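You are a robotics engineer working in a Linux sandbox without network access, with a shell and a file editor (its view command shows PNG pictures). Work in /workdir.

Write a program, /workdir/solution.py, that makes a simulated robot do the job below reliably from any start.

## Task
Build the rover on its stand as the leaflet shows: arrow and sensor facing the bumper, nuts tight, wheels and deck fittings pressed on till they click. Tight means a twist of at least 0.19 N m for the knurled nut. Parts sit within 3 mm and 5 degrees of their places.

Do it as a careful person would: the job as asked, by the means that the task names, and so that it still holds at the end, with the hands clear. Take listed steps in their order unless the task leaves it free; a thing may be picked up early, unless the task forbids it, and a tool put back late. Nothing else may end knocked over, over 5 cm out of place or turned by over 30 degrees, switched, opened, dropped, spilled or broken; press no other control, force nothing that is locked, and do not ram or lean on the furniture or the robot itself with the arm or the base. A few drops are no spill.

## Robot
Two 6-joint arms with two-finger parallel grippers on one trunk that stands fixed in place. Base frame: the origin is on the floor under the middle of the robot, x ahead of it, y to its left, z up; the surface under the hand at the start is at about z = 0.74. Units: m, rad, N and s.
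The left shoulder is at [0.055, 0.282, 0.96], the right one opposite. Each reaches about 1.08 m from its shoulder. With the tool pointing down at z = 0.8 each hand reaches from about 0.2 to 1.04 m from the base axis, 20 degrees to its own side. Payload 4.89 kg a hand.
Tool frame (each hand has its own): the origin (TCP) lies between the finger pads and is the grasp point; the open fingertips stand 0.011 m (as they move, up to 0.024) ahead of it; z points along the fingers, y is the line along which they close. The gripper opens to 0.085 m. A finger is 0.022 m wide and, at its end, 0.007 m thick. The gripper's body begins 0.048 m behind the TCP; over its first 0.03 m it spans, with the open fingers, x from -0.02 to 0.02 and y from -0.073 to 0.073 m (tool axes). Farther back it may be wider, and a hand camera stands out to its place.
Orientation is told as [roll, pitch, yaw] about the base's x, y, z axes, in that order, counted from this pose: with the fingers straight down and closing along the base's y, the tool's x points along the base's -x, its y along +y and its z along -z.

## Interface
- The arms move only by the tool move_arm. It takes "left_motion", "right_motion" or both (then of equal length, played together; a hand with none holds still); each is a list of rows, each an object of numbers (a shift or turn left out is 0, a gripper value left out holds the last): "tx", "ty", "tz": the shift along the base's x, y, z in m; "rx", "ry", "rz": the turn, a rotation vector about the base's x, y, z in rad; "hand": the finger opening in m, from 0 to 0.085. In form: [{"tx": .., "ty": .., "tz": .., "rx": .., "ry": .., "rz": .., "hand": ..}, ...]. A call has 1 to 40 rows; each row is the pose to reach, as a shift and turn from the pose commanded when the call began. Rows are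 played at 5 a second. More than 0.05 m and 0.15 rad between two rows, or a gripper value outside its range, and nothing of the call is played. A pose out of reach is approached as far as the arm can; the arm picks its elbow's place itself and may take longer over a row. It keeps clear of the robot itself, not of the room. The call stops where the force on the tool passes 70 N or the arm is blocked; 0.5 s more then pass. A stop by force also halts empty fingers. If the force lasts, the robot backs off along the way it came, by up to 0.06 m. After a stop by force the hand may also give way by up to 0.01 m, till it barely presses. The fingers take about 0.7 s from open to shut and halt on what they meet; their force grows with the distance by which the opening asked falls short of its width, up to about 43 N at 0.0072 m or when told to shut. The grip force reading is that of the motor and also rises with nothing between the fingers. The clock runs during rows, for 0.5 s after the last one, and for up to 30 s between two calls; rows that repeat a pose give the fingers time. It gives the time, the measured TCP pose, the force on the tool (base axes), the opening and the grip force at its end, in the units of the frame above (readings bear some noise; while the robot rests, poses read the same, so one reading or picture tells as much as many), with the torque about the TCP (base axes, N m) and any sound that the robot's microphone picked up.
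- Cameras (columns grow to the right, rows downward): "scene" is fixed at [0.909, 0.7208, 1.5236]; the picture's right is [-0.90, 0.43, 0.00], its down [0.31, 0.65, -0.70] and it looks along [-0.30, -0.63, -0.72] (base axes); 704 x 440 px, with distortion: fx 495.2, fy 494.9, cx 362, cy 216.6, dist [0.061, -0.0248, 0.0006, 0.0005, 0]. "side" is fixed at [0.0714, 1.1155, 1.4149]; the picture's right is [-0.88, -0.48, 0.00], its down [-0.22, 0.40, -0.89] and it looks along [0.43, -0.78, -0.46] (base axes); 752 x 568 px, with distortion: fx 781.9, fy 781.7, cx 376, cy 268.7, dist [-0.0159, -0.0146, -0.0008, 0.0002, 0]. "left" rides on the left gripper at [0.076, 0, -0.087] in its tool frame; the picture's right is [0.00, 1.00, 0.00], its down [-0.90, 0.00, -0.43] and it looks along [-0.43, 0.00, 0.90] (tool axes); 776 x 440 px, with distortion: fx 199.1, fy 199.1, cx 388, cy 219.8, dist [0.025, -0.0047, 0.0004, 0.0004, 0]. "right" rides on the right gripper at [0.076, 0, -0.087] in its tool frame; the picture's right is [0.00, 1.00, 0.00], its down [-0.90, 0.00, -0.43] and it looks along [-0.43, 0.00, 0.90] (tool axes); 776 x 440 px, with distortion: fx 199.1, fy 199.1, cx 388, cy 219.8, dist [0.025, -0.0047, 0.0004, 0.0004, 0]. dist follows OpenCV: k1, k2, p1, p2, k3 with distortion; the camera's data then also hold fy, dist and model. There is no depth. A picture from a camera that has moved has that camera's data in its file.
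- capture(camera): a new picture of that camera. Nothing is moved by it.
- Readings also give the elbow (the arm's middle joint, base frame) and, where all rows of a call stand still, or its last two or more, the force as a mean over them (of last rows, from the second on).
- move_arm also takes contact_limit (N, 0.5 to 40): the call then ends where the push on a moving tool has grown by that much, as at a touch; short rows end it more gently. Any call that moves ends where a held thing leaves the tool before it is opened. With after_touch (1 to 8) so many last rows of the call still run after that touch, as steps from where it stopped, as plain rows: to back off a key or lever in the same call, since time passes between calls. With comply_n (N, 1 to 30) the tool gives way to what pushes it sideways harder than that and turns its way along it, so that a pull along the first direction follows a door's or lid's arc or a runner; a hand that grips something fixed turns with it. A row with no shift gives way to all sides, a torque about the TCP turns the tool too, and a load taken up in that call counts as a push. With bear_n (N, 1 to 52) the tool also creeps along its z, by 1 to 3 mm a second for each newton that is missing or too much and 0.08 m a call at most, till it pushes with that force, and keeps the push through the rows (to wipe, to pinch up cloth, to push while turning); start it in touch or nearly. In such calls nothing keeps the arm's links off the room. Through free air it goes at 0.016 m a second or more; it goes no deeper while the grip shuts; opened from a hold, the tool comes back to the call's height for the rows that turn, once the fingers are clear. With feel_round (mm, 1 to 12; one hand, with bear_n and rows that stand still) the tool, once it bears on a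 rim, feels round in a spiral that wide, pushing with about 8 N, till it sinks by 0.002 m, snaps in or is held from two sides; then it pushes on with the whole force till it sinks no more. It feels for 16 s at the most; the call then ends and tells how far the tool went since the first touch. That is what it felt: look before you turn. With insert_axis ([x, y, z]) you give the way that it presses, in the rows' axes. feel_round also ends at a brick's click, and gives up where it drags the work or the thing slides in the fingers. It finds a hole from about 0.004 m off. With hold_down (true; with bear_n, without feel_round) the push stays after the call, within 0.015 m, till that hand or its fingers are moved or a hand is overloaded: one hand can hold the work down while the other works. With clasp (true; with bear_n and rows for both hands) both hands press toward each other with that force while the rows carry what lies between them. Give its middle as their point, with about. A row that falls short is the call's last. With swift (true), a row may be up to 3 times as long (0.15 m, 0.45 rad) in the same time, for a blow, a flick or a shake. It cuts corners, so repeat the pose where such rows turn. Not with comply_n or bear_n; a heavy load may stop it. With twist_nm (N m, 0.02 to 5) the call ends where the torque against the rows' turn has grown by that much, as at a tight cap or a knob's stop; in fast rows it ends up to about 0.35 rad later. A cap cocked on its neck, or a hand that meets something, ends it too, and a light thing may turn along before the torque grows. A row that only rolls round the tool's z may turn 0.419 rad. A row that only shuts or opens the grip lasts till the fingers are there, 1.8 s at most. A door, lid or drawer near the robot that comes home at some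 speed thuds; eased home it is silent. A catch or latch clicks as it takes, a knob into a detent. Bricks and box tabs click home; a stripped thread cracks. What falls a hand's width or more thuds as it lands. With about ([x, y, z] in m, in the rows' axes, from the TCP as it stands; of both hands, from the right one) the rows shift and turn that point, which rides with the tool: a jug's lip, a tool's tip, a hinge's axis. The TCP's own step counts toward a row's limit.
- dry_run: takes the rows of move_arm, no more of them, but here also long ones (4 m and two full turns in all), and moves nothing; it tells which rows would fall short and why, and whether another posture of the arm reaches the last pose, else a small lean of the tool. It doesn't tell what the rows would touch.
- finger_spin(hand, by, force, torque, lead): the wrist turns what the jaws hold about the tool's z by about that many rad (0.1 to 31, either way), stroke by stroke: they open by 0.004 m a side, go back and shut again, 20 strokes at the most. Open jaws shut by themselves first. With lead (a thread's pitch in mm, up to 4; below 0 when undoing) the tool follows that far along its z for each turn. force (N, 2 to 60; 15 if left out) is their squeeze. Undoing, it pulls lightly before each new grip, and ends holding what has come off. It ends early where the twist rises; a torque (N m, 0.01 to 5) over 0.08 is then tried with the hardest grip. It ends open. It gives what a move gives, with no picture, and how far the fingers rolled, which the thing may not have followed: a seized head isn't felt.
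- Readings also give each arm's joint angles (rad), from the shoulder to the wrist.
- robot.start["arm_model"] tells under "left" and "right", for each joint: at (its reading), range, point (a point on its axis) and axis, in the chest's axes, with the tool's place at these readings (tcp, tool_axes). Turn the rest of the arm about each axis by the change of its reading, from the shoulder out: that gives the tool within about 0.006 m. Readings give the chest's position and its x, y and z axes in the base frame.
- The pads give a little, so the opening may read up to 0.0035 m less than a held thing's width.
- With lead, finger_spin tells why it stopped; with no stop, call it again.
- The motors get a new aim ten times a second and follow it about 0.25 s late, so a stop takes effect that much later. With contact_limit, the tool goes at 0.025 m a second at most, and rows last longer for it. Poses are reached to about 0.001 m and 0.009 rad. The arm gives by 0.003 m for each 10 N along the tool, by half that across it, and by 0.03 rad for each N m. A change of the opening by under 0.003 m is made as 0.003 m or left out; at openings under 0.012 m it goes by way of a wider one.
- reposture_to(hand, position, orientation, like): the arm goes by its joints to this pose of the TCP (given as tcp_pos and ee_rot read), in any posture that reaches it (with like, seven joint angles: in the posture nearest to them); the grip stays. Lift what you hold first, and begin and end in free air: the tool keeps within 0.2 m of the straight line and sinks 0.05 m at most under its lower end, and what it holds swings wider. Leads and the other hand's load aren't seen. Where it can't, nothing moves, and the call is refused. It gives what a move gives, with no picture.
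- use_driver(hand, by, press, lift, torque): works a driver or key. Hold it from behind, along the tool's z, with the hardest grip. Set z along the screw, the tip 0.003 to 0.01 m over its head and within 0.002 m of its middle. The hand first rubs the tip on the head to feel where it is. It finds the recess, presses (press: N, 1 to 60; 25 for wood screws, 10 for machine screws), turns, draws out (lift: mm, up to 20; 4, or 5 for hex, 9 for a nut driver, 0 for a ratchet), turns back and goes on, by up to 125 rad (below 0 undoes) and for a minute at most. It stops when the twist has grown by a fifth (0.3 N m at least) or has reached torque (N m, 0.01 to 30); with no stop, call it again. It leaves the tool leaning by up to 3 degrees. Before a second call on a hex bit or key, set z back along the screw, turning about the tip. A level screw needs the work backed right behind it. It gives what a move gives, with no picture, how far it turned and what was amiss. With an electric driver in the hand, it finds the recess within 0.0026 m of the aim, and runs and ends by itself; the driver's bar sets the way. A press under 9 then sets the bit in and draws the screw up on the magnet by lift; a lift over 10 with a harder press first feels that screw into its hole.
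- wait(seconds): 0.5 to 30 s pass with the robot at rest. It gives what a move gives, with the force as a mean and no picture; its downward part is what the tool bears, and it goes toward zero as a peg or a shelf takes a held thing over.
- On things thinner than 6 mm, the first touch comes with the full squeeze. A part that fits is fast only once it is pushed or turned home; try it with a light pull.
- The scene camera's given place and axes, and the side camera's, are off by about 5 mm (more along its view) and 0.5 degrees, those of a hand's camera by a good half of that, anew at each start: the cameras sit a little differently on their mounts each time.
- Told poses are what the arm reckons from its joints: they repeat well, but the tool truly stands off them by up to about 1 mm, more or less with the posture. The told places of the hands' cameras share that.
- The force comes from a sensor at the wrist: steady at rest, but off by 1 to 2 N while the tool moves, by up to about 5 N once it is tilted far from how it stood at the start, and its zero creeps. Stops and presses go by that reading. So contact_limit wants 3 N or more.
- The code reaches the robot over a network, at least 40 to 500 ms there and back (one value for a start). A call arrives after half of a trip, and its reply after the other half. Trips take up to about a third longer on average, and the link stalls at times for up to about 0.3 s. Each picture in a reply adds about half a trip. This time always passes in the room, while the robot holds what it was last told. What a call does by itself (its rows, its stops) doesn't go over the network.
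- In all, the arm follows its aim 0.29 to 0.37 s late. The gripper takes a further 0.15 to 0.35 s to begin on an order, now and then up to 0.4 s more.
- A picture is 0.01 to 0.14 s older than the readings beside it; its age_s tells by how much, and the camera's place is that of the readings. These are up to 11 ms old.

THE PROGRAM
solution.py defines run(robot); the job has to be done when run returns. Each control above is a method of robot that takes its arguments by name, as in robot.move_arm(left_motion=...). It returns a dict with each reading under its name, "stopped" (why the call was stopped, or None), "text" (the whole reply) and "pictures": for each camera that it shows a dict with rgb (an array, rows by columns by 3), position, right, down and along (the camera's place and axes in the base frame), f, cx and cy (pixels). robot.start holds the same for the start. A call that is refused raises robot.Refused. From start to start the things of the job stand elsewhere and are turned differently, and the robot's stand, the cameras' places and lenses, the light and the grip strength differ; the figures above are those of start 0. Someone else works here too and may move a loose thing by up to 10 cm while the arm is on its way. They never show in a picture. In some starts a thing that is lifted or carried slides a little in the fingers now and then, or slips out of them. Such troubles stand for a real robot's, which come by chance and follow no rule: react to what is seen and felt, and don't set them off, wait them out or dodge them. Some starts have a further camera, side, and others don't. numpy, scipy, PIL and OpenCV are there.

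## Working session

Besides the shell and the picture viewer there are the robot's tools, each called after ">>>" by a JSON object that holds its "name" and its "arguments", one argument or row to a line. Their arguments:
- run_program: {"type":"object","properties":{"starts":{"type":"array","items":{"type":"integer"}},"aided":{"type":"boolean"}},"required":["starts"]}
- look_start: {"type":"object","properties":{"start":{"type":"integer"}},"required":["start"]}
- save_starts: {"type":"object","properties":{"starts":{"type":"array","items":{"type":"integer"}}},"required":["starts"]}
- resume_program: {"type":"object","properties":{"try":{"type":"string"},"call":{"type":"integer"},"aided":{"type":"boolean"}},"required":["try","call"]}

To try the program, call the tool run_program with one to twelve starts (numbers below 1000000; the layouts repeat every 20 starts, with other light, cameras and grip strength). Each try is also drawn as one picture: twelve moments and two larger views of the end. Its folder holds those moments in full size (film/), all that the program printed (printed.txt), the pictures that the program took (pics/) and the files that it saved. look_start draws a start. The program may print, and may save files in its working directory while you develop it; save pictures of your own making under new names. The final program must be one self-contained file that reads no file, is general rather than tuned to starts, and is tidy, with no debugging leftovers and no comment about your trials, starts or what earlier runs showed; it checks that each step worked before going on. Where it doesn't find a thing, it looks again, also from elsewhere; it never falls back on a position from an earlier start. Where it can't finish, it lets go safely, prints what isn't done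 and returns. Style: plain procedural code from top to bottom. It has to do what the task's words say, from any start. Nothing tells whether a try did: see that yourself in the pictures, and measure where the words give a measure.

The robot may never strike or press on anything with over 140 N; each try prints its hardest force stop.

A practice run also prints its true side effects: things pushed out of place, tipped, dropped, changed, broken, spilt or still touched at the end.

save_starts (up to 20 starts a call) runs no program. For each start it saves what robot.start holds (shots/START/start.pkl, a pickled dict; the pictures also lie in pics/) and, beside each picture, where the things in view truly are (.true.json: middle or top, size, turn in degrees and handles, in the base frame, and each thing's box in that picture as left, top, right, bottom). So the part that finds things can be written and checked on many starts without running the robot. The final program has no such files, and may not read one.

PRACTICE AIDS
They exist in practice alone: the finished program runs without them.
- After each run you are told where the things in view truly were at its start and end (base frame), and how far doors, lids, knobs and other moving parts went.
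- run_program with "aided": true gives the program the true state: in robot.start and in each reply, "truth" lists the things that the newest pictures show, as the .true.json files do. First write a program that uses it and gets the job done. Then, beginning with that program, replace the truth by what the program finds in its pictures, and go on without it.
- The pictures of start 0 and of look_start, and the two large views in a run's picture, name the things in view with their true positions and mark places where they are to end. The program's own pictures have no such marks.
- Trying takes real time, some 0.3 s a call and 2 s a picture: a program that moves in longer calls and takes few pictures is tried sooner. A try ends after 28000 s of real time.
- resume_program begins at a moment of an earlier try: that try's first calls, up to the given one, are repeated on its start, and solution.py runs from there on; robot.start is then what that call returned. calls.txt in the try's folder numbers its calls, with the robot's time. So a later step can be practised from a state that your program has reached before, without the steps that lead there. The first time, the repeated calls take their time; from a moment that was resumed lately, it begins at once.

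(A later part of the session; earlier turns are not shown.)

```bash
cd /workdir/runs/018_start0; cut -c1-200 trace.txt | grep -v "move_arm.*contact F" | awk '/== antenna 0/{f=1} f' | head -50; cd ../018_start12;  cut -c1-200 trace.txt | grep -v "move_arm.*contact F" | grep -v "^          " | head -120
```

```text
[258|502] == antenna 0 real 827s
[264|513]  refit antenna True 1.13 [ 787.9 -239.8  758.9][  0.   -0.1 111.2] moved [-0.1 -0.1 -0.2]
[264|513]  plan right antenna seat least 0.8 cost 0.26 w 13 pick spin 9 lean 0 room [10.8] place spin 7 lean 0 room [9.6] grip [-0. -0. 34.] 1.7s
[269|524]  approach right short 0.0 off [ 0.4 -0.1  0. ][-0.   0.1  0.2] F [-0.2 -0.1  0.4]
[272|528]  pick True w 0.0127
[277|539]  rover True 0.75 [-0.2  0.2  0.3][-0.  -0.1  0. ] helper [ 0.5  0.1 -1. ]
[277|539]  line_up True grip change [ 0.1  0.2 -0.5][ 0.3 -1.   0. ] [1.02, 0.76] w 0.0127
[280|547]  approach right short 3.6 off [0.5 0.5 3.6][-0.2  0.1 -0.2] F [-0.3  0.2  1.7]
[308|578]  press/ease False 
          [-0.1  0.   0. ][ 0.2 -0.2  1.1] 
          [-0.1  0.1 -0.3][-0.1 -0.1  3.5] 
          [ 0.   0.2 -0.5][-0.4 -0.6  5.7] 
          [-0.1 -0.1 -0.8][0.5 1.2 6.6] 
          [ 0.  -0.1 -1. ][-0.9 -0.8  9.1] 
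          [ 0.  -0.3 -1.3][ 0.   0.8 10.3] 
          [ 0.2 -0.2 -1.5][-1.5 -1.4 12.6] 
          [ 0.  -0.3 -1.7][ 0.8 -0.5 13.9] 
          [ 0.2 -0.3 -1.8][-1.3  0.6 16.3] 
          [ 0.1 -0.2 -1.8][ 0.2 -0.2 17.7] 
          [ 0.1 -0.1 -1.9][ 0.1 -0.6 19.8] 
          [ 0.3 -0.1 -2. ][-1.9 -0.1 21.8] 
          [ 0.2  0.1 -2.3][-1.  -1.3 25.1] 
          [ 0.2  0.2 -2.4][-1.3 -1.7 27.1] 
          [ 0.3  0.1 -2.4][-0.8  0.  28.6] 
          [ 0.3  0.2 -2.4][-0.9 -0.1 30.4] 
          [ 0.5  0.3 -2.6][-1.5 -0.1 33.7] 
          [ 0.7  0.5 -3.2][-1.2 -0.7 34.7] 
          [ 0.8  0.6 -3.4][-0.2 -1.5 35.2] 
          [ 0.9  0.2 -4.6][ 0.9  0.6 36.9] 
          [ 1.   0.4 -5.4][-0.4 -1.4 37.6] 
          [ 1.   0.4 -5.4][ 0.6  0.3 39.4] 
          [ 1.   0.4 -5.5][ 0.3  0.1 40.8] 
          [ 1.   0.4 -5.6][-0.2 -0.2 44.6] 
          [ 1.   0.2 -5.3][ 3.3  1.9 26.7] 
          [ 1.   0.1 -5.2][ 1.3  1.4 18. ] 
          [ 0.9  0.  -5.1][ 1.7  1.9 14.3] 
          [ 0.8  0.  -5.2][ 0.9  1.6 17.6]
[316|593]  rover False 0.28 [0. 0. 0.][0. 0. 0.] helper [ 0.7  0.2 -0.5]
[316|593]  find rover []
[316|593]  line_up False grip change [0. 0. 0.][0. 0. 0.] [] w 0.0127
[321|604]  rover False 0.27 [0. 0. 0.][0. 0. 0.] helper [ 0.8  0.2 -0.5]
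[321|604]  find rover []
[321|604]  line_up False grip change [0. 0. 0.][0. 0. 0.] [] w 0.0127
[326|616]  rover False 0.27 [0. 0. 0.][0. 0. 0.] helper [ 0.5  0.3 -0.6]
[326|616]  find rover []
[326|616]  line_up False grip change [0. 0. 0.][0. 0. 0.] [] w 0.0127
[326|616]  put_aside
[331|627]  approach right short 4.7 off [0.4 0.3 4.7][ 0.2  0.3 -0.1] F [-0.3  0.3  1.7]
[333|630] == antenna 1 real 1046s
[340|636]  refit antenna True 1.16 [463.6  21.1 749.7][  0.   -0.1 -87.9] moved [-1.2  0.1  1.6]
[64|103] left mount [-2.2 -0.7 -0.1][-0.   0.3  0. ] shift [ 0.7 -0.2  0.2]
[64|103] right mount [ 3.1  1.1 -5.6][-0.   0.1  0. ] shift [0.4 0.8 1.3]
[64|103] survey chassis:0.74 leaflet:0.60 bin:0.59 walls:0.00 deck:1.42 motor:1.10 motor:1.03 motor:1.01 motor:1.00 wheel:1.08 wheel:1.06 wheel:1.03 wheel:0.96 left tray:0.00 right tray:0.00 antenna:0
[64|103] == deck 0 real 197s
[70|140]  refit deck True 1.57 [727.7 257.6 766.3][ 0.4  0.1 85.8] moved [-0.1  0.3  0.4]
[70|140]  plan left deck seat least 0.8 cost 0.13 w 56 pick spin 86 lean 0 room [6.2] place spin -0 lean 0 room [12.] grip [-0.   0.   6.9] 7.5s
[75|160]  approach left short -0.0 off [-0.   0.1 -0. ][-0.2  0.  -0.2] F [-0.4  0.6  0.5]
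[78|165]  pick True w 0.056
[85|182]  rover True 0.57 [0.2 0.2 0.1][0.  0.  0.1] helper [ 0.3  0.6 -0. ]
[85|182]  line_up True grip change [0.2 0.  0. ][ 0.1 -0.5  0.1] [1.04, 1.04] w 0.056
[88|190]  approach left short 1.3 off [ 0.3 -0.1  1.3][-0.3 -0.4 -0.1] F [-0.3  1.4  3.8]
[96|199]  refit deck True 1.50 [650.5  39.3 800.6][-0.2  0.  -0.1] moved [-0.1 -0.4  1. ]
[96|199]  seated deck True [ 0.1 -0.3 -0.2][-0.1 -0.  -0.1]
[96|199] == board 0 real 327s
[103|214]  refit board True 1.02 [ 787.5 -135.4  759.7][-0.9 -0.3 -0.4] moved [-0.3 -0.3  0.6]
[103|214]  plan right board seat least 0.8 cost 0.55 w 49 pick spin -0 lean 1 room [5.8] place spin -0 lean 0 room [4.4] grip [ 0.   0.  24.1] 4.3s
[108|228]  approach right short -0.6 off [ 0.1  0.6 -0.6][-0.2  0.1 -0.1] F [0.3 0.1 0.5]
[111|233]  pick True w 0.05
[116|244]  travel failed left [787.7 -78.4 768.3][-180.    60.2   90. ] at [787.9 -78.  771. ][180.   58.9  90.2]
[128|278]  rover True 0.78 [-0.1  0.3  0.6][ 0.  0. -0.] helper [-0.1  0.5 -0.4]
[128|278]  line_up True grip change [-0.3 -0.2 -0.5][-0.3  1.4  0. ] [0.92, 0.91] w 0.05
[131|285]  approach right short 8.8 off [0.4 0.4 8.8][-0.1  0.1  0.1] F [-0.1  0.6  1.3]
[139|296]  press/ease 0.0034677187975746698 
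[145|308]  rover True 0.77 [-0.3 -0.2 -0.4][ 0.1 -0.   0. ] helper [-0.4  0.3 -0.5]
[145|308]  line_up True grip change [-0.1 -0.   0.2][-0.2 -0.1 -0. ] [0.91, 0.9] w 0.05
[148|315]  approach right short 9.0 off [0.  0.4 9. ][ 0.  -0.  -0.4] F [0.3 0.1 1.7]
[160|330]  move_arm right {} | heard: snap F [0.3, 0.6, 10.1] w 0.05
[161|332]  press/ease -0.0019473772734841799 
[184|362]  press/ease False 
[192|376]  rover True 0.38 [ 0.1  0.2 -0. ][ 0.   0.  -0.2] helper [-0.2  0.1 -0.5]
[192|376]  line_up True grip change [-0.3  0.1 -4.2][ 0.   0.1 -0.3] [0.67, 0.86] w 0.05
[192|376]  put_aside
[197|387]  approach right short 6.9 off [-0.2  0.3  6.9][ 0.1 -0.1 -0. ] F [0.3 0.3 0.8]
[199|390] == board 1 real 673s
[205|397]  refit board True 1.09 [464.6 -30.5 749.9][-1.1 -0.8 -1. ] moved [-0.3 -0.4 -0.2]
[205|397]  plan right board seat least 0.8 cost 0.56 w 49 pick spin -1 lean 1 room [12.] place spin -0 lean 0 room [4.4] grip [ 0.   0.  24.1] 0.2s
[210|407]  approach right short -0.3 off [-0.1  0.1 -0.3][ 0.1 -0.2 -0.2] F [-0.1  0.4  0.3]
[213|412]  pick True w 0.05
[220|425]  rover True 0.38 [ 0.4 -0.2  0.1][-0.   0.   0.1] helper [-0.3  0.2 -0.3]
[220|425]  line_up True grip change [-0.5 -0.2 -0.4][-0.3  0.9  0.1] [0.91, 0.91] w 0.05
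[223|433]  approach right short 3.0 off [ 0.3 -0.5  3. ][0.1 0.2 0. ] F [0.1 0.1 0.2]
[248|466]  press/ease False 
[256|480]  rover True 0.38 [-0.6 -0.   0.1][ 0.  0. -0.] helper [ 0.  -0.1 -0.2]
[256|480]  line_up True grip change [ 0.   0.1 -4.4][ 0.1 -0.9 -0.3] [0.72, 0.85] w 0.05
[256|480]  put_aside
[260|487]  approach right short 33.3 off [ 0.4 -0.7 33.3][ 0.2 -0.8 -0.1] F [-0.8 -0.5  2.5]
[262|491] == board 2 real 859s
[269|498]  refit board True 1.06 [464.9 -30.8 775. ][-1.6 -4.3 -0.7] moved [-0.3  0.8 -1.4]
[269|498]  plan right board seat least 0.8 cost 0.57 w 49 pick spin -1 lean 5 room [12.] place spin -0 lean 0 room [4.4] grip [ 0.   0.  24.1] 0.1s
[274|508]  approach right short -0.3 off [-0.2  0.4 -0.4][0.1 0.1 0.2] F [-0.3  0.7  1. ]
[277|513]  pick True w 0.05
[284|525]  rover True 0.40 [ 0.1 -0.2 -0.1][ 0.  -0.   0.1] helper [-0.1  0.1 -0. ]
[284|525]  line_up True grip change [-0.6 -0.1 -0.5][-0.4 -0.9  0.2] [0.96, 0.97] w 0.05
[287|533]  approach right short 7.4 off [0.6 0.1 7.4][ 0.  -0.3 -0.2] F [-0.5 -0.1  1.1]
[294|542]  press/ease 0.0027067672370256987 
[295|545]  move_arm right {'contact_limit': 8} | heard: pop F [-0.5, 0.1, -0.2] w 0.05
[300|554]  rover True 0.78 [ 0.1 -0.3  0.2][ 0.1 -0.1 -0. ] helper [-0.3  0.3  0. ]
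[300|554]  line_up True grip change [-0.4 -0.1  0.1][-0.1 -0.2  0.1] [0.97, 0.98] w 0.05
[303|562]  approach right short 8.4 off [ 0.  -0.1  8.4][-0.3  0.   0.2] F [0.1 0.2 1.7]
[310|571]  press/ease 0.0032948183844182573 
[311|582]  move_arm right {'bear_n': 8, 'feel_round': 3, 'insert_axis': [-0.0037702914136432744, 0.0020020980720796317, -0.9999908882114708]} | the right tool went since the first touch: [0.0005, -0.0
[319|592]  move_arm right {} | heard: snap F [-0.3, 1.2, 9.9] w 0.05
[321|595]  press/ease True 
[329|605]  refit board True 1.03 [650.9  38.4 802.1][-0.8  1.4  0.8] moved [-0.9 -0.  -0.7]
[329|605]  seated board True [-0.4 -0.4  1. ][-0.9  1.2  0.5]
[329|605] == sensor 0 real 1047s
[336|616]  quick nut True 0.92 [ 844.5 -368.9  752.2][-96.2 -77.4 -88.6] moved [-0.1  0.7  1.4]
[336|616]  refit sensor True 1.06 [ 799.5 -266.9  771.7][125.4 -67.4  18.6] moved [ 0.3 -0.1  1. ]
[336|616]  plan right sensor REST least 0.8 cost 1.37 w 16 pick spin 142 lean 23 room [4.1] place spin 45 lean 0 room [9.8] grip [-30.5   0.   18. ] 9.9s
[342|641]  approach right short 14.8 off [ 5.8  2.1 13.5][-0.1 -0.3  0.2] F [ 0.6 -0.1  1.2]
[344|644]  pick False w 0.0316
[344|644] == sensor 1 real 1096s
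[350|653]  refit sensor True 1.04 [ 799.3 -266.6  771.3][124.6 -67.7  19.6] moved [ 0.   0.1 -0.2]
[350|653]  plan right sensor REST least 0.8 cost 1.40 w 16 pick spin -38 lean 22 room [4.] place spin -135 lean 0 room [9.8] grip [30.5  0.  18. ] 6.8s
[354|670]  approach right short 14.8 off [ 5.3  2.1 13.7][-0.1 -0.1 -0.2] F [1.  0.  1.5]
[356|674]  pick False w 0.0316
[356|674] == sensor 2 real 1141s
[366|689]  refit sensor True 1.06 [ 798.9 -266.6  771.9][124.9 -67.2  19.1] moved [-0.3 -0.1  0.8]
[366|689]  plan right sensor REST least 0.8 cost 1.41 w 45 pick spin -33 lean 19 room [3.2] place spin -135 lean 15 room [7.2] grip [52.1  0.   0.4] 10.8s
[371|711]  approach right short 0.3 off [-0.4 -0.1  0.4][ 0.2 -0.1 -0.2] F [ 0.5 -0.5  1. ]
[374|716]  pick True w 0.046
[379|729]  approach right short 5.1 off [0.1 0.3 5.1][-0.   0.   0.2] F [ 0.8 -0.1  1.5]
[381|732] == sensor 3 real 1222s
[387|743]  refit sensor True 1.19 [487.7  -9.4 748.3][ -5.2 -82.1  49.8] moved [ 1.7  1.3 -6.7]
[387|743]  plan right sensor seat least 0.8 cost 0.99 w 45 pick spin -134 lean 52 room [3.4] place spin -180 lean 30 room [12.] grip [23.1  0.  57. ] 0.2s
[393|756]  approach right short -0.2 off [ 0.2 -0.3 -0.5][-0.1 -0.2 -0.1] F [-0.3  0.9 -0.1]
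[396|762]  pick True w 0.046
[405|785]  rover True 0.74 [0.5 0.2 0.7][ 0.1  0.  -0.1] helper [0.1 0.6 0.1]
[405|785]  line_up True grip change [ 0.8 -0.1 -0.3][0.1 0.7 0.2] [1.02, 0.76] w 0.046
[408|794]  approach right short 3.0 off [0.1 0.1 3. ][ 0.  -0.3  0.2] F [1.2 0.3 1.1]
[415|803]  move_arm right {} | heard: snap F [-1.3, -0.4, 17.3] w 0.046
[417|806]  press/ease True 
[426|825]  refit sensor True 0.93 [610.1  38.3 801.9][-0.4 -0.2  0.3] moved [ 0.1 -0.1 -0.3]
[426|825]  seated sensor True [ 0.5 -0.3  0.6][-0.6 -0.2 -0.1]
[426|825] == antenna 0 real 1365s
[432|836]  refit antenna True 0.83 [ 788.2 -290.5  758.5][ -0.1   0.2 166. ] moved [ 0.1 -0.1 -0.9]
[432|836]  plan right antenna seat least 0.8 cost 0.26 w 13 pick spin -0 lean 0 room [10.5] place spin 10 lean 0 room [9.6] grip [-0. -0. 34.] 1.4s
[437|849]  approach right short 0.5 off [0.3 0.2 0.5][0.3 0.  0. ] F [0.3 0.2 0.8]
[440|854]  pick True w 0.0128
[445|867]  rover True 0.72 [0.3 0.2 0.7][-0.   0.  -0.1] helper [-0.3  0.3  0.2]
[445|867]  line_up True grip change [-0.9  0.  -0.4][ 0.3 -0.  -0. ] [0.88, 0.82] w 0.0128
[448|876]  approach right short 2.0 off [0.1 0.3 2. ][0.2 0.  0. ] F [0.4 0.5 3.9]
[474|910]  press/ease False 
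[482|926]  rover False 0.28 [0. 0. 0.][0. 0. 0.] helper [ 0.5  0.5 -0.5]
[482|926]  find rover []
[482|926]  line_up False grip change [0. 0. 0.][0. 0. 0.] [] w 0.0132
[487|939]  rover False 0.28 [0. 0. 0.][0. 0. 0.] helper [ 0.6  0.8 -0.5]
[487|939]  find rover []
[487|939]  line_up False grip change [0. 0. 0.][0. 0. 0.] [] w 0.0132
[492|951]  rover False 0.28 [0. 0. 0.][0. 0. 0.] helper [ 0.7  0.6 -0.4]
[492|951]  find rover []
[492|951]  line_up False grip change [0. 0. 0.][0. 0. 0.] [] w 0.0132
[492|951]  put_aside
[497|962]  approach right short 4.5 off [0.3 0.1 4.5][-0.3 -0.1  0. ] F [-0.1  0.1  2.1]
[499|966] == antenna 1 real 1613s
[506|974]  refit antenna True 0.95 [464.7 -32.  749.7][  0.2  -0.5 -84.6] moved [-1.5 -1.3  1.8]
[506|974]  plan right antenna seat least 0.8 cost 0.27 w 13 pick spin -2 lean 1 room [12.] place spin 2 lean 0 room [9.6] grip [-0. -0. 34.] 0.3s
[511|983]  approach right short -0.3 off [-0.5 -0.2 -0.3][-0.1 -0.1  0.1] F [-0.2  0.4  0.9]
[514|988]  pick True w 0.0128
[521|1000]  rover False 0.28 [0. 0. 0.][0. 0. 0.] helper [-0.1 -0.3 -0.2]
```

```bash
cd /workdir/runs; grep -n "heard" 018_start0/trace.txt 018_start12/trace.txt 018_start14/trace.txt 017_start6/trace.txt | cut -c1-220; awk '/== antenna 0/{f=1} f' 018_start0/trace.txt | head -12 | cut -c1-250;  awk '/== antenna 0/{f=1} f' 018_start12/trace.txt | head -42 | cut -c1-250; awk '/== antenna 0/{f=1} f' 017_start6/trace.txt | head -70 | cut -c1-250
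```

```text
018_start0/trace.txt:59:[181|345]  move_arm right {} | heard: snap F [0.5, -1.4, 10.9] w 0.0501
018_start0/trace.txt:89:[247|482]  move_arm right {} | heard: snap F [-1.1, -3.9, 17.8] w 0.046
018_start0/trace.txt:178:[394|730]  move_arm right {} | heard: thud stopped in row 6 (right hand): the held thing left the tool; the commanded pose is now the measured one F [-0.9, 0.0, -0.3] w 0.0
018_start12/trace.txt:37:[160|330]  move_arm right {} | heard: snap F [0.3, 0.6, 10.1] w 0.05
018_start12/trace.txt:138:[295|545]  move_arm right {'contact_limit': 8} | heard: pop F [-0.5, 0.1, -0.2] w 0.05
018_start12/trace.txt:152:[319|592]  move_arm right {} | heard: snap F [-0.3, 1.2, 9.9] w 0.05
018_start12/trace.txt:195:[415|803]  move_arm right {} | heard: snap F [-1.3, -0.4, 17.3] w 0.046
018_start14/trace.txt:44:[183|377]  move_arm right {} | heard: snap F [1.9, 0.5, 10.1] w 0.0499
018_start14/trace.txt:111:[275|523]  move_arm right {} | heard: pop F [-0.1, 0.2, 0.0] w 0.0499
017_start6/trace.txt:35:[455|1110]  move_arm left {} | heard: snap, snap F [-0.9, 18.0, -0.1] w 0.0555
017_start6/trace.txt:80:[584|1333]  move_arm left {} | heard: snap, snap F [-0.8, 19.5, 1.0] w 0.0561
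017_start6/trace.txt:183:[748|1640]  move_arm right {} | heard: snap F [1.0, -1.7, 10.4] w 0.0501
017_start6/trace.txt:204:[791|1710]  move_arm right {} | heard: snap F [0.6, -0.8, 13.2] w 0.0459
017_start6/trace.txt:227:[833|1775]  move_arm right {} | heard: snap F [1.9, -1.0, 13.6] w 0.0129
017_start6/trace.txt:258:[899|1911]  move_arm right {} | heard: snap F [-0.1, -0.2, 15.3] w 0.0177
[258|502] == antenna 0 real 827s
[264|513]  refit antenna True 1.13 [ 787.9 -239.8  758.9][  0.   -0.1 111.2] moved [-0.1 -0.1 -0.2]
[264|513]  plan right antenna seat least 0.8 cost 0.26 w 13 pick spin 9 lean 0 room [10.8] place spin 7 lean 0 room [9.6] grip [-0. -0. 34.] 1.7s
[269|524]  approach right short 0.0 off [ 0.4 -0.1  0. ][-0.   0.1  0.2] F [-0.2 -0.1  0.4]
[272|528]  pick True w 0.0127
[277|539]  rover True 0.75 [-0.2  0.2  0.3][-0.  -0.1  0. ] helper [ 0.5  0.1 -1. ]
[277|539]  line_up True grip change [ 0.1  0.2 -0.5][ 0.3 -1.   0. ] [1.02, 0.76] w 0.0127
[280|547]  move_arm right {'contact_limit': 5} | stopped in row 19 (right hand): contact F [-0.3, 0.2, 1.7] w 0.0127
[280|547]  approach right short 3.6 off [0.5 0.5 3.6][-0.2  0.1 -0.2] F [-0.3  0.2  1.7]
[308|578]  press/ease False 
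          [-0.1  0.   0. ][ 0.2 -0.2  1.1] 
          [-0.1  0.1 -0.3][-0.1 -0.1  3.5] 
[426|825] == antenna 0 real 1365s
[432|836]  refit antenna True 0.83 [ 788.2 -290.5  758.5][ -0.1   0.2 166. ] moved [ 0.1 -0.1 -0.9]
[432|836]  plan right antenna seat least 0.8 cost 0.26 w 13 pick spin -0 lean 0 room [10.5] place spin 10 lean 0 room [9.6] grip [-0. -0. 34.] 1.4s
[437|849]  approach right short 0.5 off [0.3 0.2 0.5][0.3 0.  0. ] F [0.3 0.2 0.8]
[440|854]  pick True w 0.0128
[445|867]  rover True 0.72 [0.3 0.2 0.7][-0.   0.  -0.1] helper [-0.3  0.3  0.2]
[445|867]  line_up True grip change [-0.9  0.  -0.4][ 0.3 -0.  -0. ] [0.88, 0.82] w 0.0128
[448|876]  approach right short 2.0 off [0.1 0.3 2. ][0.2 0.  0. ] F [0.4 0.5 3.9]
[474|910]  press/ease False 
          [0. 0. 0.][0.3 0.4 3.9] 
          [-0.2  0.2 -0.3][1.1 1.1 5.6] 
          [-0.1  0.6 -0.6][1.1 0.6 7.4] 
          [ 0.1  0.9 -1.1][-0.6 -0.3  9.5] 
          [-0.1  0.9 -1.6][ 0.1  0.1 11.5] 
          [ 0.1  0.8 -1.8][-0.9  1.2 13.5] 
          [ 0.2  1.  -2. ][-0.6 -0.1 15.7] 
          [ 0.2  1.  -2.3][-0.9 -0.7 17.4] 
          [ 0.4  1.1 -2.4][-1.3 -0.7 19.3] 
          [ 0.3  1.1 -2.4][ 0.2  0.1 21.2] 
          [ 0.3  1.1 -2.5][ 0.   0.1 22.8] 
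          [ 0.4  1.2 -3.4][ 0.4 -0.2 24.8] 
          [ 0.8  1.1 -4. ][ 0.4 -0.3 24.9] 
          [ 0.9  1.  -4.8][-0.5 -0.5 26.9] 
          [ 1.  1. -5.][-0.9 -0.7 28.6] 
          [ 0.9  1.  -5. ][ 0.6  0.4 29.8] 
          [ 0.9  1.  -5.1][ 0.1  0.3 33.5] 
          [ 1.   1.  -5.2][-0.4  0.  35.8] 
          [ 1.   1.  -5.3][-0.7 -0.2 37.4] 
          [ 1.1  1.  -5.3][-1.2 -0.4 39.3] 
          [ 1.4  1.4 -5.4][-1.3 -0.5 41.3] 
          [ 1.5  1.5 -5.5][-2.4 -1.  45.3] 
          [ 1.4  1.3 -5.3][ 4.   0.5 27.7] 
          [ 1.3  1.1 -5.1][ 3.4  2.3 16.5] 
          [ 0.9  1.1 -5. ][ 3.7  2.9 12.8] 
          [ 0.7  1.1 -4.9][ 1.3  1.2 16.8]
[482|926]  rover False 0.28 [0. 0. 0.][0. 0. 0.] helper [ 0.5  0.5 -0.5]
[482|926]  find rover []
[482|926]  line_up False grip change [0. 0. 0.][0. 0. 0.] [] w 0.0132
[487|939]  rover False 0.28 [0. 0. 0.][0. 0. 0.] helper [ 0.6  0.8 -0.5]
[487|939]  find rover []
[487|939]  line_up False grip change [0. 0. 0.][0. 0. 0.] [] w 0.0132
[492|951]  rover False 0.28 [0. 0. 0.][0. 0. 0.] helper [ 0.7  0.6 -0.4]
[801|1724] == antenna 0 real 2304s
[807|1732]  refit antenna True 1.08 [ 788.2 -190.1  759. ][  0.   -0.1 -48.7] moved [-0.3 -0.   0.1]
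[807|1732]  plan right antenna seat least 0.8 cost 0.26 w 13 pick spin 7 lean 0 room [11.] place spin 4 lean 0 room [9.5] grip [-0. -0. 34.] 0.9s
[812|1742]  approach right short 0.3 off [ 0.2 -0.2  0.3][ 0.   0.1 -0.2] F [ 1.6  0.1 -1.1]
[815|1746]  pick True w 0.0129
[822|1757]  rover True 0.68 [-0.2  0.5  0.1][ 0.  0. -0.] helper [ 0.1  1.  -0.5]
[822|1757]  line_up True grip change [-0.4  0.2  0.7][ 0.  -0.4  0. ] [0.96, 0.85] w 0.0129
[825|1767]  move_arm right {'contact_limit': 5} | stopped in row 19 (right hand): contact F [2.2, 0.3, -0.6] w 0.0129
[825|1767]  approach right short 3.0 off [ 0.5 -0.   3. ][ 0.1 -0.2  0.1] F [ 2.2  0.3 -0.6]
[833|1775]  move_arm right {} | heard: snap F [1.9, -1.0, 13.6] w 0.0129
[835|1778]  press/ease True 
          [0. 0. 0.][0.2 0.4 0.5] 
          [ 0.   0.  -0.1][0.  0.3 2.8] 
          [ 0.1  0.1 -0.1][-0.6 -0.1  4.6] 
          [ 0.1  0.1 -0.2][-1.  -0.6  7.6] 
          [ 0.   0.1 -0.2][0.5 0.2 9.5] 
          [-0.1  0.1 -0.3][ 0.4  0.  11.1] 
          [-0.1  0.1 -0.3][ 0.1 -0.4 12.9] 
          [-0.1  0.  -1.4][ 0.2 -0.9 15.2] 
          [-0.1 -0.1 -1.4][ 0.7  0.1 10. ] 
          [-0.1 -0.1 -1.3][1.6 1.4 6.3]
[844|1788]  rover True 0.65 [-0.1 -0.3 -0.8][0.1 0.1 0.1]  
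[844|1788]  refit antenna True 1.14 [692.8 157.6 800.7][  0.1   0.1 -60.7] moved [-0.5 -0.2 -0.1]
[844|1788]  seated antenna True [0.1 0.1 0.8][ 0.5 -0.1  0.2]
[844|1788] == beacon 0 real 2409s
[852|1804]  refit beacon True 1.14 [ 864.6 -276.7  749.1][ 98.5  77.6 -10.1] moved [ 1.1 21.7  6.9]
[852|1804]  plan right beacon REST least 0.8 cost 2.07 w 18 pick spin 72 lean 13 room [3.5] place spin 0 lean 15 room [6.] grip [-13.5   0.   17.8] 31.3s
[858|1842]  approach right short 0.2 off [-0.5  0.1  0.2][-0.2 -0.1  0.2] F [ 1.8  0.3 -1.8]
[861|1846]  pick True w 0.0183
[866|1856]  move_arm right {'contact_limit': 5} | stopped in row 14 (right hand): contact F [1.2, 0.0, -0.3] w 0.0183
[866|1856]  approach right short 3.8 off [ 0.6 -0.2  3.8][-0.2 -0.3 -0.1] F [ 1.2  0.  -0.3]
[868|1860] == beacon 1 real 2507s
[874|1865]  refit beacon True 1.26 [474.8  70.1 749.4][ 113.9  -84.5 -114.2] moved [-0.4  0.   0.4]
[874|1865]  plan right beacon seat least 0.8 cost 1.81 w 18 pick spin -0 lean 32 room [2.1] place spin -82 lean 60 room [2.] grip [-12.1  -0.   29.9] 1.1s
[879|1874]  approach right short -0.3 off [ 0.1  0.3 -0.3][-0.3  0.   0.1] F [ 2.3  1.5 -2.8]
[882|1878]  pick True w 0.0177
[889|1894]  rover True 0.71 [0.2 0.5 0.2][0.1 0.  0.1] helper [-0.  -0.  -0.3]
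[889|1894]  line_up True grip change [-0.1  0.1 -0.4][ 0. -1.  0.] [0.97, 0.96] w 0.0177
[892|1904]  move_arm right {'contact_limit': 5} | stopped in row 19 (right hand): contact F [2.0, -0.2, 1.3] w 0.0177
[892|1904]  approach right short 3.4 off [ 0.1 -0.3  3.4][-0.  -0.1 -0.2] F [ 2.  -0.2  1.3]
[899|1911]  move_arm right {} | heard: snap F [-0.1, -0.2, 15.3] w 0.0177
[901|1913]  press/ease True 
          [0. 0. 0.][-0.2 -0.3  1.4] 
          [ 0.   0.1 -0.2][-0.1 -0.4  4.7] 
          [ 0.1  0.1 -0.3][-0.4 -0.3  7. ] 
          [ 0.2  0.1 -0.3][-0.6 -2.4  9.3] 
          [ 0.3  0.  -0.5][-1.3 -0.6 11.5] 
          [ 0.3 -0.2 -0.6][-1.8 -0.7 13.7] 
          [-0.1  0.1 -1.6][-2.  -0.2 15.7] 
          [-0.2  0.2 -1.5][2.2 1.6 7.2] 
          [-0.2  0.2 -1.4][-0.5  0.1  5.5]
[909|1926]  refit beacon True 1.18 [693.  125.7 801.4][  -0.3    0.1 -168.6] moved [ 0.  -0.3  0.5]
[909|1926]  seated beacon True [ 0.1 -0.1  0.9][ 0.6 -0.   0.3]
[910|1934]  cpu {'look_round': 7, 'fit_edges': 44, 'refined': 10, 'refit': 15, 'best_fit': 11, 'plan_move': 44, 'whole_rover': 8, 'follow_rover': 42, 'line_up': 25, 'mount': 112, 'press_wheels': 11} total 125 real 2621s
```

```bash
cd /workdir/runs; ls 018_*/tabs*; for r in 017_start6 018_start0 018_start12 018_start14; do echo "#### $r"; cut -c1-330 $r/trace.txt | grep -v "move_arm.*contact F" | awk '/== board 0/{f=1} /== sensor 0/{f=0} f' | grep -A14 "line_up" | grep -v "^--" | head -64; done | cut -c1-330 | head -170
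```

```text
018_start0/tabs_2.pkl
018_start0/tabs_2.png
018_start12/tabs_2.pkl
018_start12/tabs_2.png
018_start14/tabs_2.pkl
018_start14/tabs_2.png
#### 017_start6
[625|1412]  line_up True grip change [-0.5  0.2  0.3][-0.1  1.1  0.1] [0.89, 0.89] w 0.0381
[628|1420]  approach right short 9.1 off [ 0.5 -0.1  9.1][0.2 0.1 0.2] F [ 1.1 -0.3 -0.2]
[635|1428]  press/ease 0.004243034225910274 
          [0. 0. 0.][-0.2 -0.6  1.7] 
          [0. 0. 0.][-0.4 -0.8  3.8] 
          [ 0.   0.1 -0.2][-0.8 -0.7  4.9] 
          [-0.2 -0.1 -0.3][2.  0.7 4.8] 
          [-0.1 -0.1 -0.4][-0.9 -1.1  7.1] 
          [-0.1 -0.1 -0.4][-0.9 -1.1  7.1] 
          [-0.2 -0.1 -0.4][1.9 0.8 4.9]
[641|1440]  rover True 0.67 [ 0.  -0.   0.1][-0. -0.  0.] helper [-0.1  0.4 -0.1]
[641|1440]  line_up True grip change [-0.4  0.1  0.3][-0.3 -0.4  0.1] [0.89, 0.89] w 0.0381
[644|1448]  approach right short 8.6 off [-0.   0.2  8.6][-0.1  0.   0.1] F [ 1.2 -0.1  0.1]
[651|1455]  press/ease 0.003668742042807739 
          [0. 0. 0.][-0.1  0.2  1.3] 
          [0. 0. 0.][-0.5 -0.3  2.9] 
          [ 0.   0.  -0.2][-1.  -0.3  4.6] 
          [ 0.   0.1 -0.3][-1.4 -1.   6.3] 
          [-0.1  0.  -0.4][0.9 0.2 6.1] 
          [-0.1  0.  -0.4][0.6 0.2 6. ] 
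          [ 0.  -0.1 -0.4][-1.7  1.3  4.7]
[652|1462]  move_arm right {'bear_n': 8, 'feel_round': 3, 'insert_axis': [0.00017673412356770097, -0.00437011972137788, -0.9999904353635942]} | the right tool went since the first touch: [-0.0011, -0.0013, -0.0019] stopped in row 2 (right hand): it sank and bears again, or is held from two sides; the commanded pose is now the me
[658|1475]  rover True 0.67 [-0.6 -0.2  0.1][ 0.1 -0.  -0.1] helper [-0.2  0.6 -0.3]
[658|1475]  line_up True grip change [ 0.1  0.1 -0.2][-0.3  0.1 -0.1] [0.87, 0.87] w 0.0381
[661|1482]  approach right short 8.9 off [0.1 0.4 8.9][-0.1 -0.2  0.1] F [ 1.5 -0.2 -0.9]
[668|1489]  press/ease 0.00401179129664002 
          [0.  0.1 0.1][-0.5 -0.6  1. ] 
          [0.  0.  0.1][-1.  -0.5  3. ] 
          [ 0.   0.1 -0.2][-1.1 -0.9  4.6] 
          [-0.2  0.  -0.3][1.3 0.4 4.4] 
          [-0.1 -0.1 -0.4][-1.1 -1.   6.8] 
          [-0.1 -0.1 -0.4][-0.7 -1.1  6.6] 
          [-0.2 -0.1 -0.5][1.7 0.7 4.3]
[669|1496]  move_arm right {'bear_n': 8, 'feel_round': 3, 'insert_axis': [0.0018925934646796647, -0.004801288330312349, -0.9999866827714992]} | the right tool went since the first touch: [0.0009, -0.0013, -0.0018] stopped in row 2 (right hand): it sank and bears again, or is held from two sides; the commanded pose is now the mea
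[675|1508]  rover True 0.69 [ 0.2 -0.   0. ][ 0.1  0.  -0. ] helper [-0.1  0.6 -0.2]
[675|1508]  line_up True grip change [-0.1  0.1  0.1][-0.3 -0.3 -0. ] [0.9, 0.9] w 0.0381
[678|1516]  approach right short 8.5 off [-0.2  0.   8.5][ 0.1  0.1 -0.2] F [1.5 0.5 0.2]
[685|1524]  press/ease 0.0035859744947539596 
          [0. 0. 0.][ 0.4 -0.2  1.4] 
          [0. 0. 0.][ 0.2 -0.5  3.1] 
          [ 0.   0.  -0.1][-0.2 -0.5  4.8] 
          [ 0.   0.  -0.1][ 0.3 -0.4  4.8] 
          [ 0.   0.1 -0.4][-0.2 -0.7  6.4] 
          [ 0.   0.1 -0.4][-0.1 -0.8  6.5] 
          [ 0.1  0.  -0.4][-0.5  1.4  4.7]
[686|1530]  move_arm right {'bear_n': 8, 'feel_round': 3, 'insert_axis': [0.0014832264007831378, -0.003238566503867305, -0.9999936558430979]} | the right tool went since the first touch: [0.0006, -0.0009, -0.0019] stopped in row 2 (right hand): it sank and bears again, or is held from two sides; the commanded pose is now the mea
[687|1533]  put_aside
[692|1541]  approach right short 5.1 off [ 0.2 -0.3  5.1][ 0.3 -0.1 -0. ] F [ 1.2 -0.3  0.5]
[694|1545] == board 1 real 1974s
[700|1551]  refit board True 0.96 [464.7  69.1 748.2][-1.  -0.2 -0.4] moved [ 0.2 -0.1 -0.1]
[715|1576]  line_up True grip change [0.5 0.  0.1][-0.4  0.7  0.5] [0.94, 0.94] w 0.0501
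[718|1584]  approach right short 8.6 off [-0.3 -0.4  8.6][-0.   0.2 -0.2] F [ 1.5  0.5 -0.2]
[725|1591]  press/ease 0.003653836622329158 
          [-0.1  0.   0. ][-0.1  0.2  1.2] 
          [-0.1  0.   0. ][-0.1  0.1  3. ] 
          [-0.1  0.  -0.1][-0.3 -0.2  4.6] 
          [ 0.   0.1 -0.4][-0.8 -0.1  6. ] 
          [ 0.   0.1 -0.4][-0.8 -0.3  6.2] 
          [ 0.   0.1 -0.4][-0.8 -0.3  6.3] 
          [ 0.   0.1 -0.4][-0.5 -0.1  4.9]
[731|1601]  rover True 0.74 [ 0.1 -0.1  0.3][-0.  0. -0.] helper [ 0.2  0.9 -0. ]
[731|1601]  line_up True grip change [ 0.1 -0.  -0.1][-0.1  0.1  0.1] [0.96, 0.96] w 0.0501
[734|1609]  approach right short 8.6 off [-0.5  0.1  8.6][ 0.3 -0.1  0.3] F [1.1 0.2 0. ]
[741|1617]  press/ease 0.003375173675637113 
#### 018_start0
[147|290]  line_up True grip change [0.3 0.1 0.8][-0.3  1.   0.2] [1.0, 1.01] w 0.0501
[150|297]  approach right short 8.3 off [0.4 0.  8.3][ 0.1 -0.1 -0. ] F [-0.2 -0.2  1.5]
[157|305]  press/ease 0.003441852582954419 
          [0.  0.  0.1][0.  0.4 1.6] 
          [0.  0.  0.1][0.  0.2 3.4] 
          [ 0.   0.1 -0.1][-0.5 -0.2  5.1] 
          [ 0.   0.1 -0.3][-0.7 -0.2  6.7] 
          [ 0.1  0.1 -0.4][-1.  -0.9  9. ] 
          [-0.4  0.  -0.4][1.1 0.1 9.7] 
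          [-0.3  0.1 -0.4][-1.  -0.2  6.7]
[163|315]  rover True 0.78 [-0.1 -0.1  0.1][ 0.1 -0.  -0.1] helper [ 0.2 -0.4 -0.2]
[163|315]  line_up True grip change [ 0.1  0.1 -0.1][-0.1  0.1  0.1] [0.98, 0.99] w 0.0501
[166|322]  approach right short 8.5 off [-0.2  0.3  8.5][0.2 0.  0.1] F [-0.3  0.1  1.1]
[173|330]  press/ease 0.0033865146283027364 
          [ 0.  -0.1  0.1][0.2 0.  1.1] 
          [0.  0.  0.1][-0.1 -0.1  2.8] 
          [ 0.   0.  -0.1][-0.3 -0.5  4.3] 
          [ 0.   0.1 -0.4][-0.7 -0.7  6.2] 
          [ 0.2 -0.1 -0.6][0.  0.6 7.7] 
          [ 0.3 -0.1 -0.6][-1.1 -1.2  8.6] 
          [ 0.2 -0.2 -0.6][0.5 1.3 6.2]
[174|337]  move_arm right {'bear_n': 8, 'feel_round': 3, 'insert_axis': [-0.00027257308003247557, 0.00021592299943611824, -0.9999999395405854]} | the right tool went since the first touch: [-0.0021, 0.001, -0.0019] stopped in row 2 (right hand): it sank and bears again, or is held from two sides; the commanded pose is now the me
[181|345]  move_arm right {} | heard: snap F [0.5, -1.4, 10.9] w 0.0501
[183|347]  press/ease True 
          [ 0.  -0.3  0.1][0.7 0.7 0.5] 
          [ 0.  -0.3  0.1][-0.3  0.   2.8] 
#### 018_start12
[128|278]  line_up True grip change [-0.3 -0.2 -0.5][-0.3  1.4  0. ] [0.92, 0.91] w 0.05
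[131|285]  approach right short 8.8 off [0.4 0.4 8.8][-0.1  0.1  0.1] F [-0.1  0.6  1.3]
[139|296]  press/ease 0.0034677187975746698 
          [0.  0.  0.1][-0.5 -0.5  1.6] 
          [0.  0.  0.1][-0.7 -0.5  3.2] 
          [-0.2 -0.2 -0.2][-1.  -0.8  5.2] 
          [-0.3 -0.3 -0.5][1.  0.3 6.7] 
          [-0.2 -0.3 -0.5][-1.9 -1.4  9.4] 
          [-0.2 -0.5 -0.8][-0.1 -0.7 10.3] 
          [-0.2 -0.5 -0.8][ 0.  -0.8 10.4] 
          [-0.2 -0.5 -0.8][0.9 0.2 7. ]
[145|308]  rover True 0.77 [-0.3 -0.2 -0.4][ 0.1 -0.   0. ] helper [-0.4  0.3 -0.5]
[145|308]  line_up True grip change [-0.1 -0.   0.2][-0.2 -0.1 -0. ] [0.91, 0.9] w 0.05
[148|315]  approach right short 9.0 off [0.  0.4 9. ][ 0.  -0.  -0.4] F [0.3 0.1 1.7]
[160|330]  move_arm right {} | heard: snap F [0.3, 0.6, 10.1] w 0.05
[161|332]  press/ease -0.0019473772734841799 
          [0.  0.  0.2][-0.1 -0.2  2.6] 
          [0.  0.  0.1][-0.3 -0.2  4.5] 
          [ 0.   0.1 -0.1][-0.6 -0.5  5.6] 
          [ 0.   0.1 -0.2][-1.2 -0.9  8.1] 
          [-0.1 -0.2 -0.8][0.6 0.1 9.2] 
          [-0.1 -0.2 -0.8][ 0.6 -0.1  9.3] 
          [ 0.  -0.2 -0.9][-2.1 -1.6 12. ] 
          [ 0.  -0.4 -1.3][ 0.  -0.4 13.8] 
          [ 0.2 -0.3 -2.6][-0.2  0.2 12.3] 
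          [ 0.2 -0.3 -3. ][-0.9  0.3 14.7] 
          [ 0.3 -0.3 -3.1][-1.2  0.  15.1] 
[192|376]  line_up True grip change [-0.3  0.1 -4.2][ 0.   0.1 -0.3] [0.67, 0.86] w 0.05
[192|376]  put_aside
[197|387]  approach right short 6.9 off [-0.2  0.3  6.9][ 0.1 -0.1 -0. ] F [0.3 0.3 0.8]
[199|390] == board 1 real 673s
[205|397]  refit board True 1.09 [464.6 -30.5 749.9][-1.1 -0.8 -1. ] moved [-0.3 -0.4 -0.2]
[205|397]  plan right board seat least 0.8 cost 0.56 w 49 pick spin -1 lean 1 room [12.] place spin -0 lean 0 room [4.4] grip [ 0.   0.  24.1] 0.2s
[210|407]  approach right short -0.3 off [-0.1  0.1 -0.3][ 0.1 -0.2 -0.2] F [-0.1  0.4  0.3]
[213|412]  pick True w 0.05
[220|425]  rover True 0.38 [ 0.4 -0.2  0.1][-0.   0.   0.1] helper [-0.3  0.2 -0.3]
[220|425]  line_up True grip change [-0.5 -0.2 -0.4][-0.3  0.9  0.1] [0.91, 0.91] w 0.05
[223|433]  approach right short 3.0 off [ 0.3 -0.5  3. ][0.1 0.2 0. ] F [0.1 0.1 0.2]
[248|466]  press/ease False 
          [0.1 0.  0. ][ 0.1 -1.   0.8] 
          [ 0.1  0.  -0.1][ 0.4 -0.6  3.5] 
          [ 0.1  0.  -0.1][-0.4 -1.2  5.6] 
          [ 0.2  0.1 -0.1][-1.3 -1.8  9.6] 
          [ 0.2  0.2 -0.2][-1.3 -1.7 11.4] 
          [ 0.2  0.1 -0.3][ 0.1 -0.6 12.9] 
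          [ 0.3  0.1 -0.3][-0.1 -0.8 15. ] 
          [ 0.3  0.1 -0.3][-0.5 -1.2 17.2] 
          [ 0.3  0.1 -0.4][-1.3 -1.4 21.3] 
          [ 0.4  0.2 -0.4][-2.  -2.  23.4] 
          [ 0.4  0.2 -0.5][-0.3 -0.6 24.6] 
          [ 0.3  0.6 -0.7][-2.7  0.4 28.1] 
[256|480]  line_up True grip change [ 0.   0.1 -4.4][ 0.1 -0.9 -0.3] [0.72, 0.85] w 0.05
[256|480]  put_aside
[260|487]  approach right short 33.3 off [ 0.4 -0.7 33.3][ 0.2 -0.8 -0.1] F [-0.8 -0.5  2.5]
[262|491] == board 2 real 859s
[269|498]  refit board True 1.06 [464.9 -30.8 775. ][-1.6 -4.3 -0.7] moved [-0.3  0.8 -1.4]
[269|498]  plan right board seat least 0.8 cost 0.57 w 49 pick spin -1 lean 5 room [12.] place spin -0 lean 0 room [4.4] grip [ 0.   0.  24.1] 0.1s
[274|508]  approach right short -0.3 off [-0.2  0.4 -0.4][0.1 0.1 0.2] F [-0.3  0.7  1. ]
[277|513]  pick True w 0.05
[284|525]  rover True 0.40 [ 0.1 -0.2 -0.1][ 0.  -0.   0.1] helper [-0.1  0.1 -0. ]
[284|525]  line_up True grip change [-0.6 -0.1 -0.5][-0.4 -0.9  0.2] [0.96, 0.97] w 0.05
[287|533]  approach right short 7.4 off [0.6 0.1 7.4][ 0.  -0.3 -0.2] F [-0.5 -0.1  1.1]
[294|542]  press/ease 0.0027067672370256987 
          [0. 0. 0.][-0.3 -0.5  0.6] 
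#### 018_start14
[168|354]  line_up True grip change [0.3 0.  0.2][-0.1  0.5 -0. ] [1.07, 1.06] w 0.0499
[171|362]  approach right short 8.6 off [0.6 0.1 8.6][-0.   0.3  0.2] F [0.4 0.1 1.7]
[183|377]  move_arm right {} | heard: snap F [1.9, 0.5, 10.1] w 0.0499
[184|378]  press/ease -0.0015968273352147907 
          [0. 0. 0.][-0.1  0.1  1.3] 
          [0. 0. 0.][-0.4  0.1  3.3] 
          [ 0.1  0.1 -0.1][-0.4 -0.1  4.8] 
          [ 0.1  0.1 -0.4][-1.  -0.5  6.4] 
          [-0.4 -0.1 -0.8][-1.  -0.3  8.3] 
          [-0.3 -0.1 -0.8][-1.  -0.6 10.3] 
          [-0.6 -0.3 -1.3][1.6 0.9 9. ] 
          [-0.4 -0.3 -1.3][-1.5 -0.9 12.3] 
```

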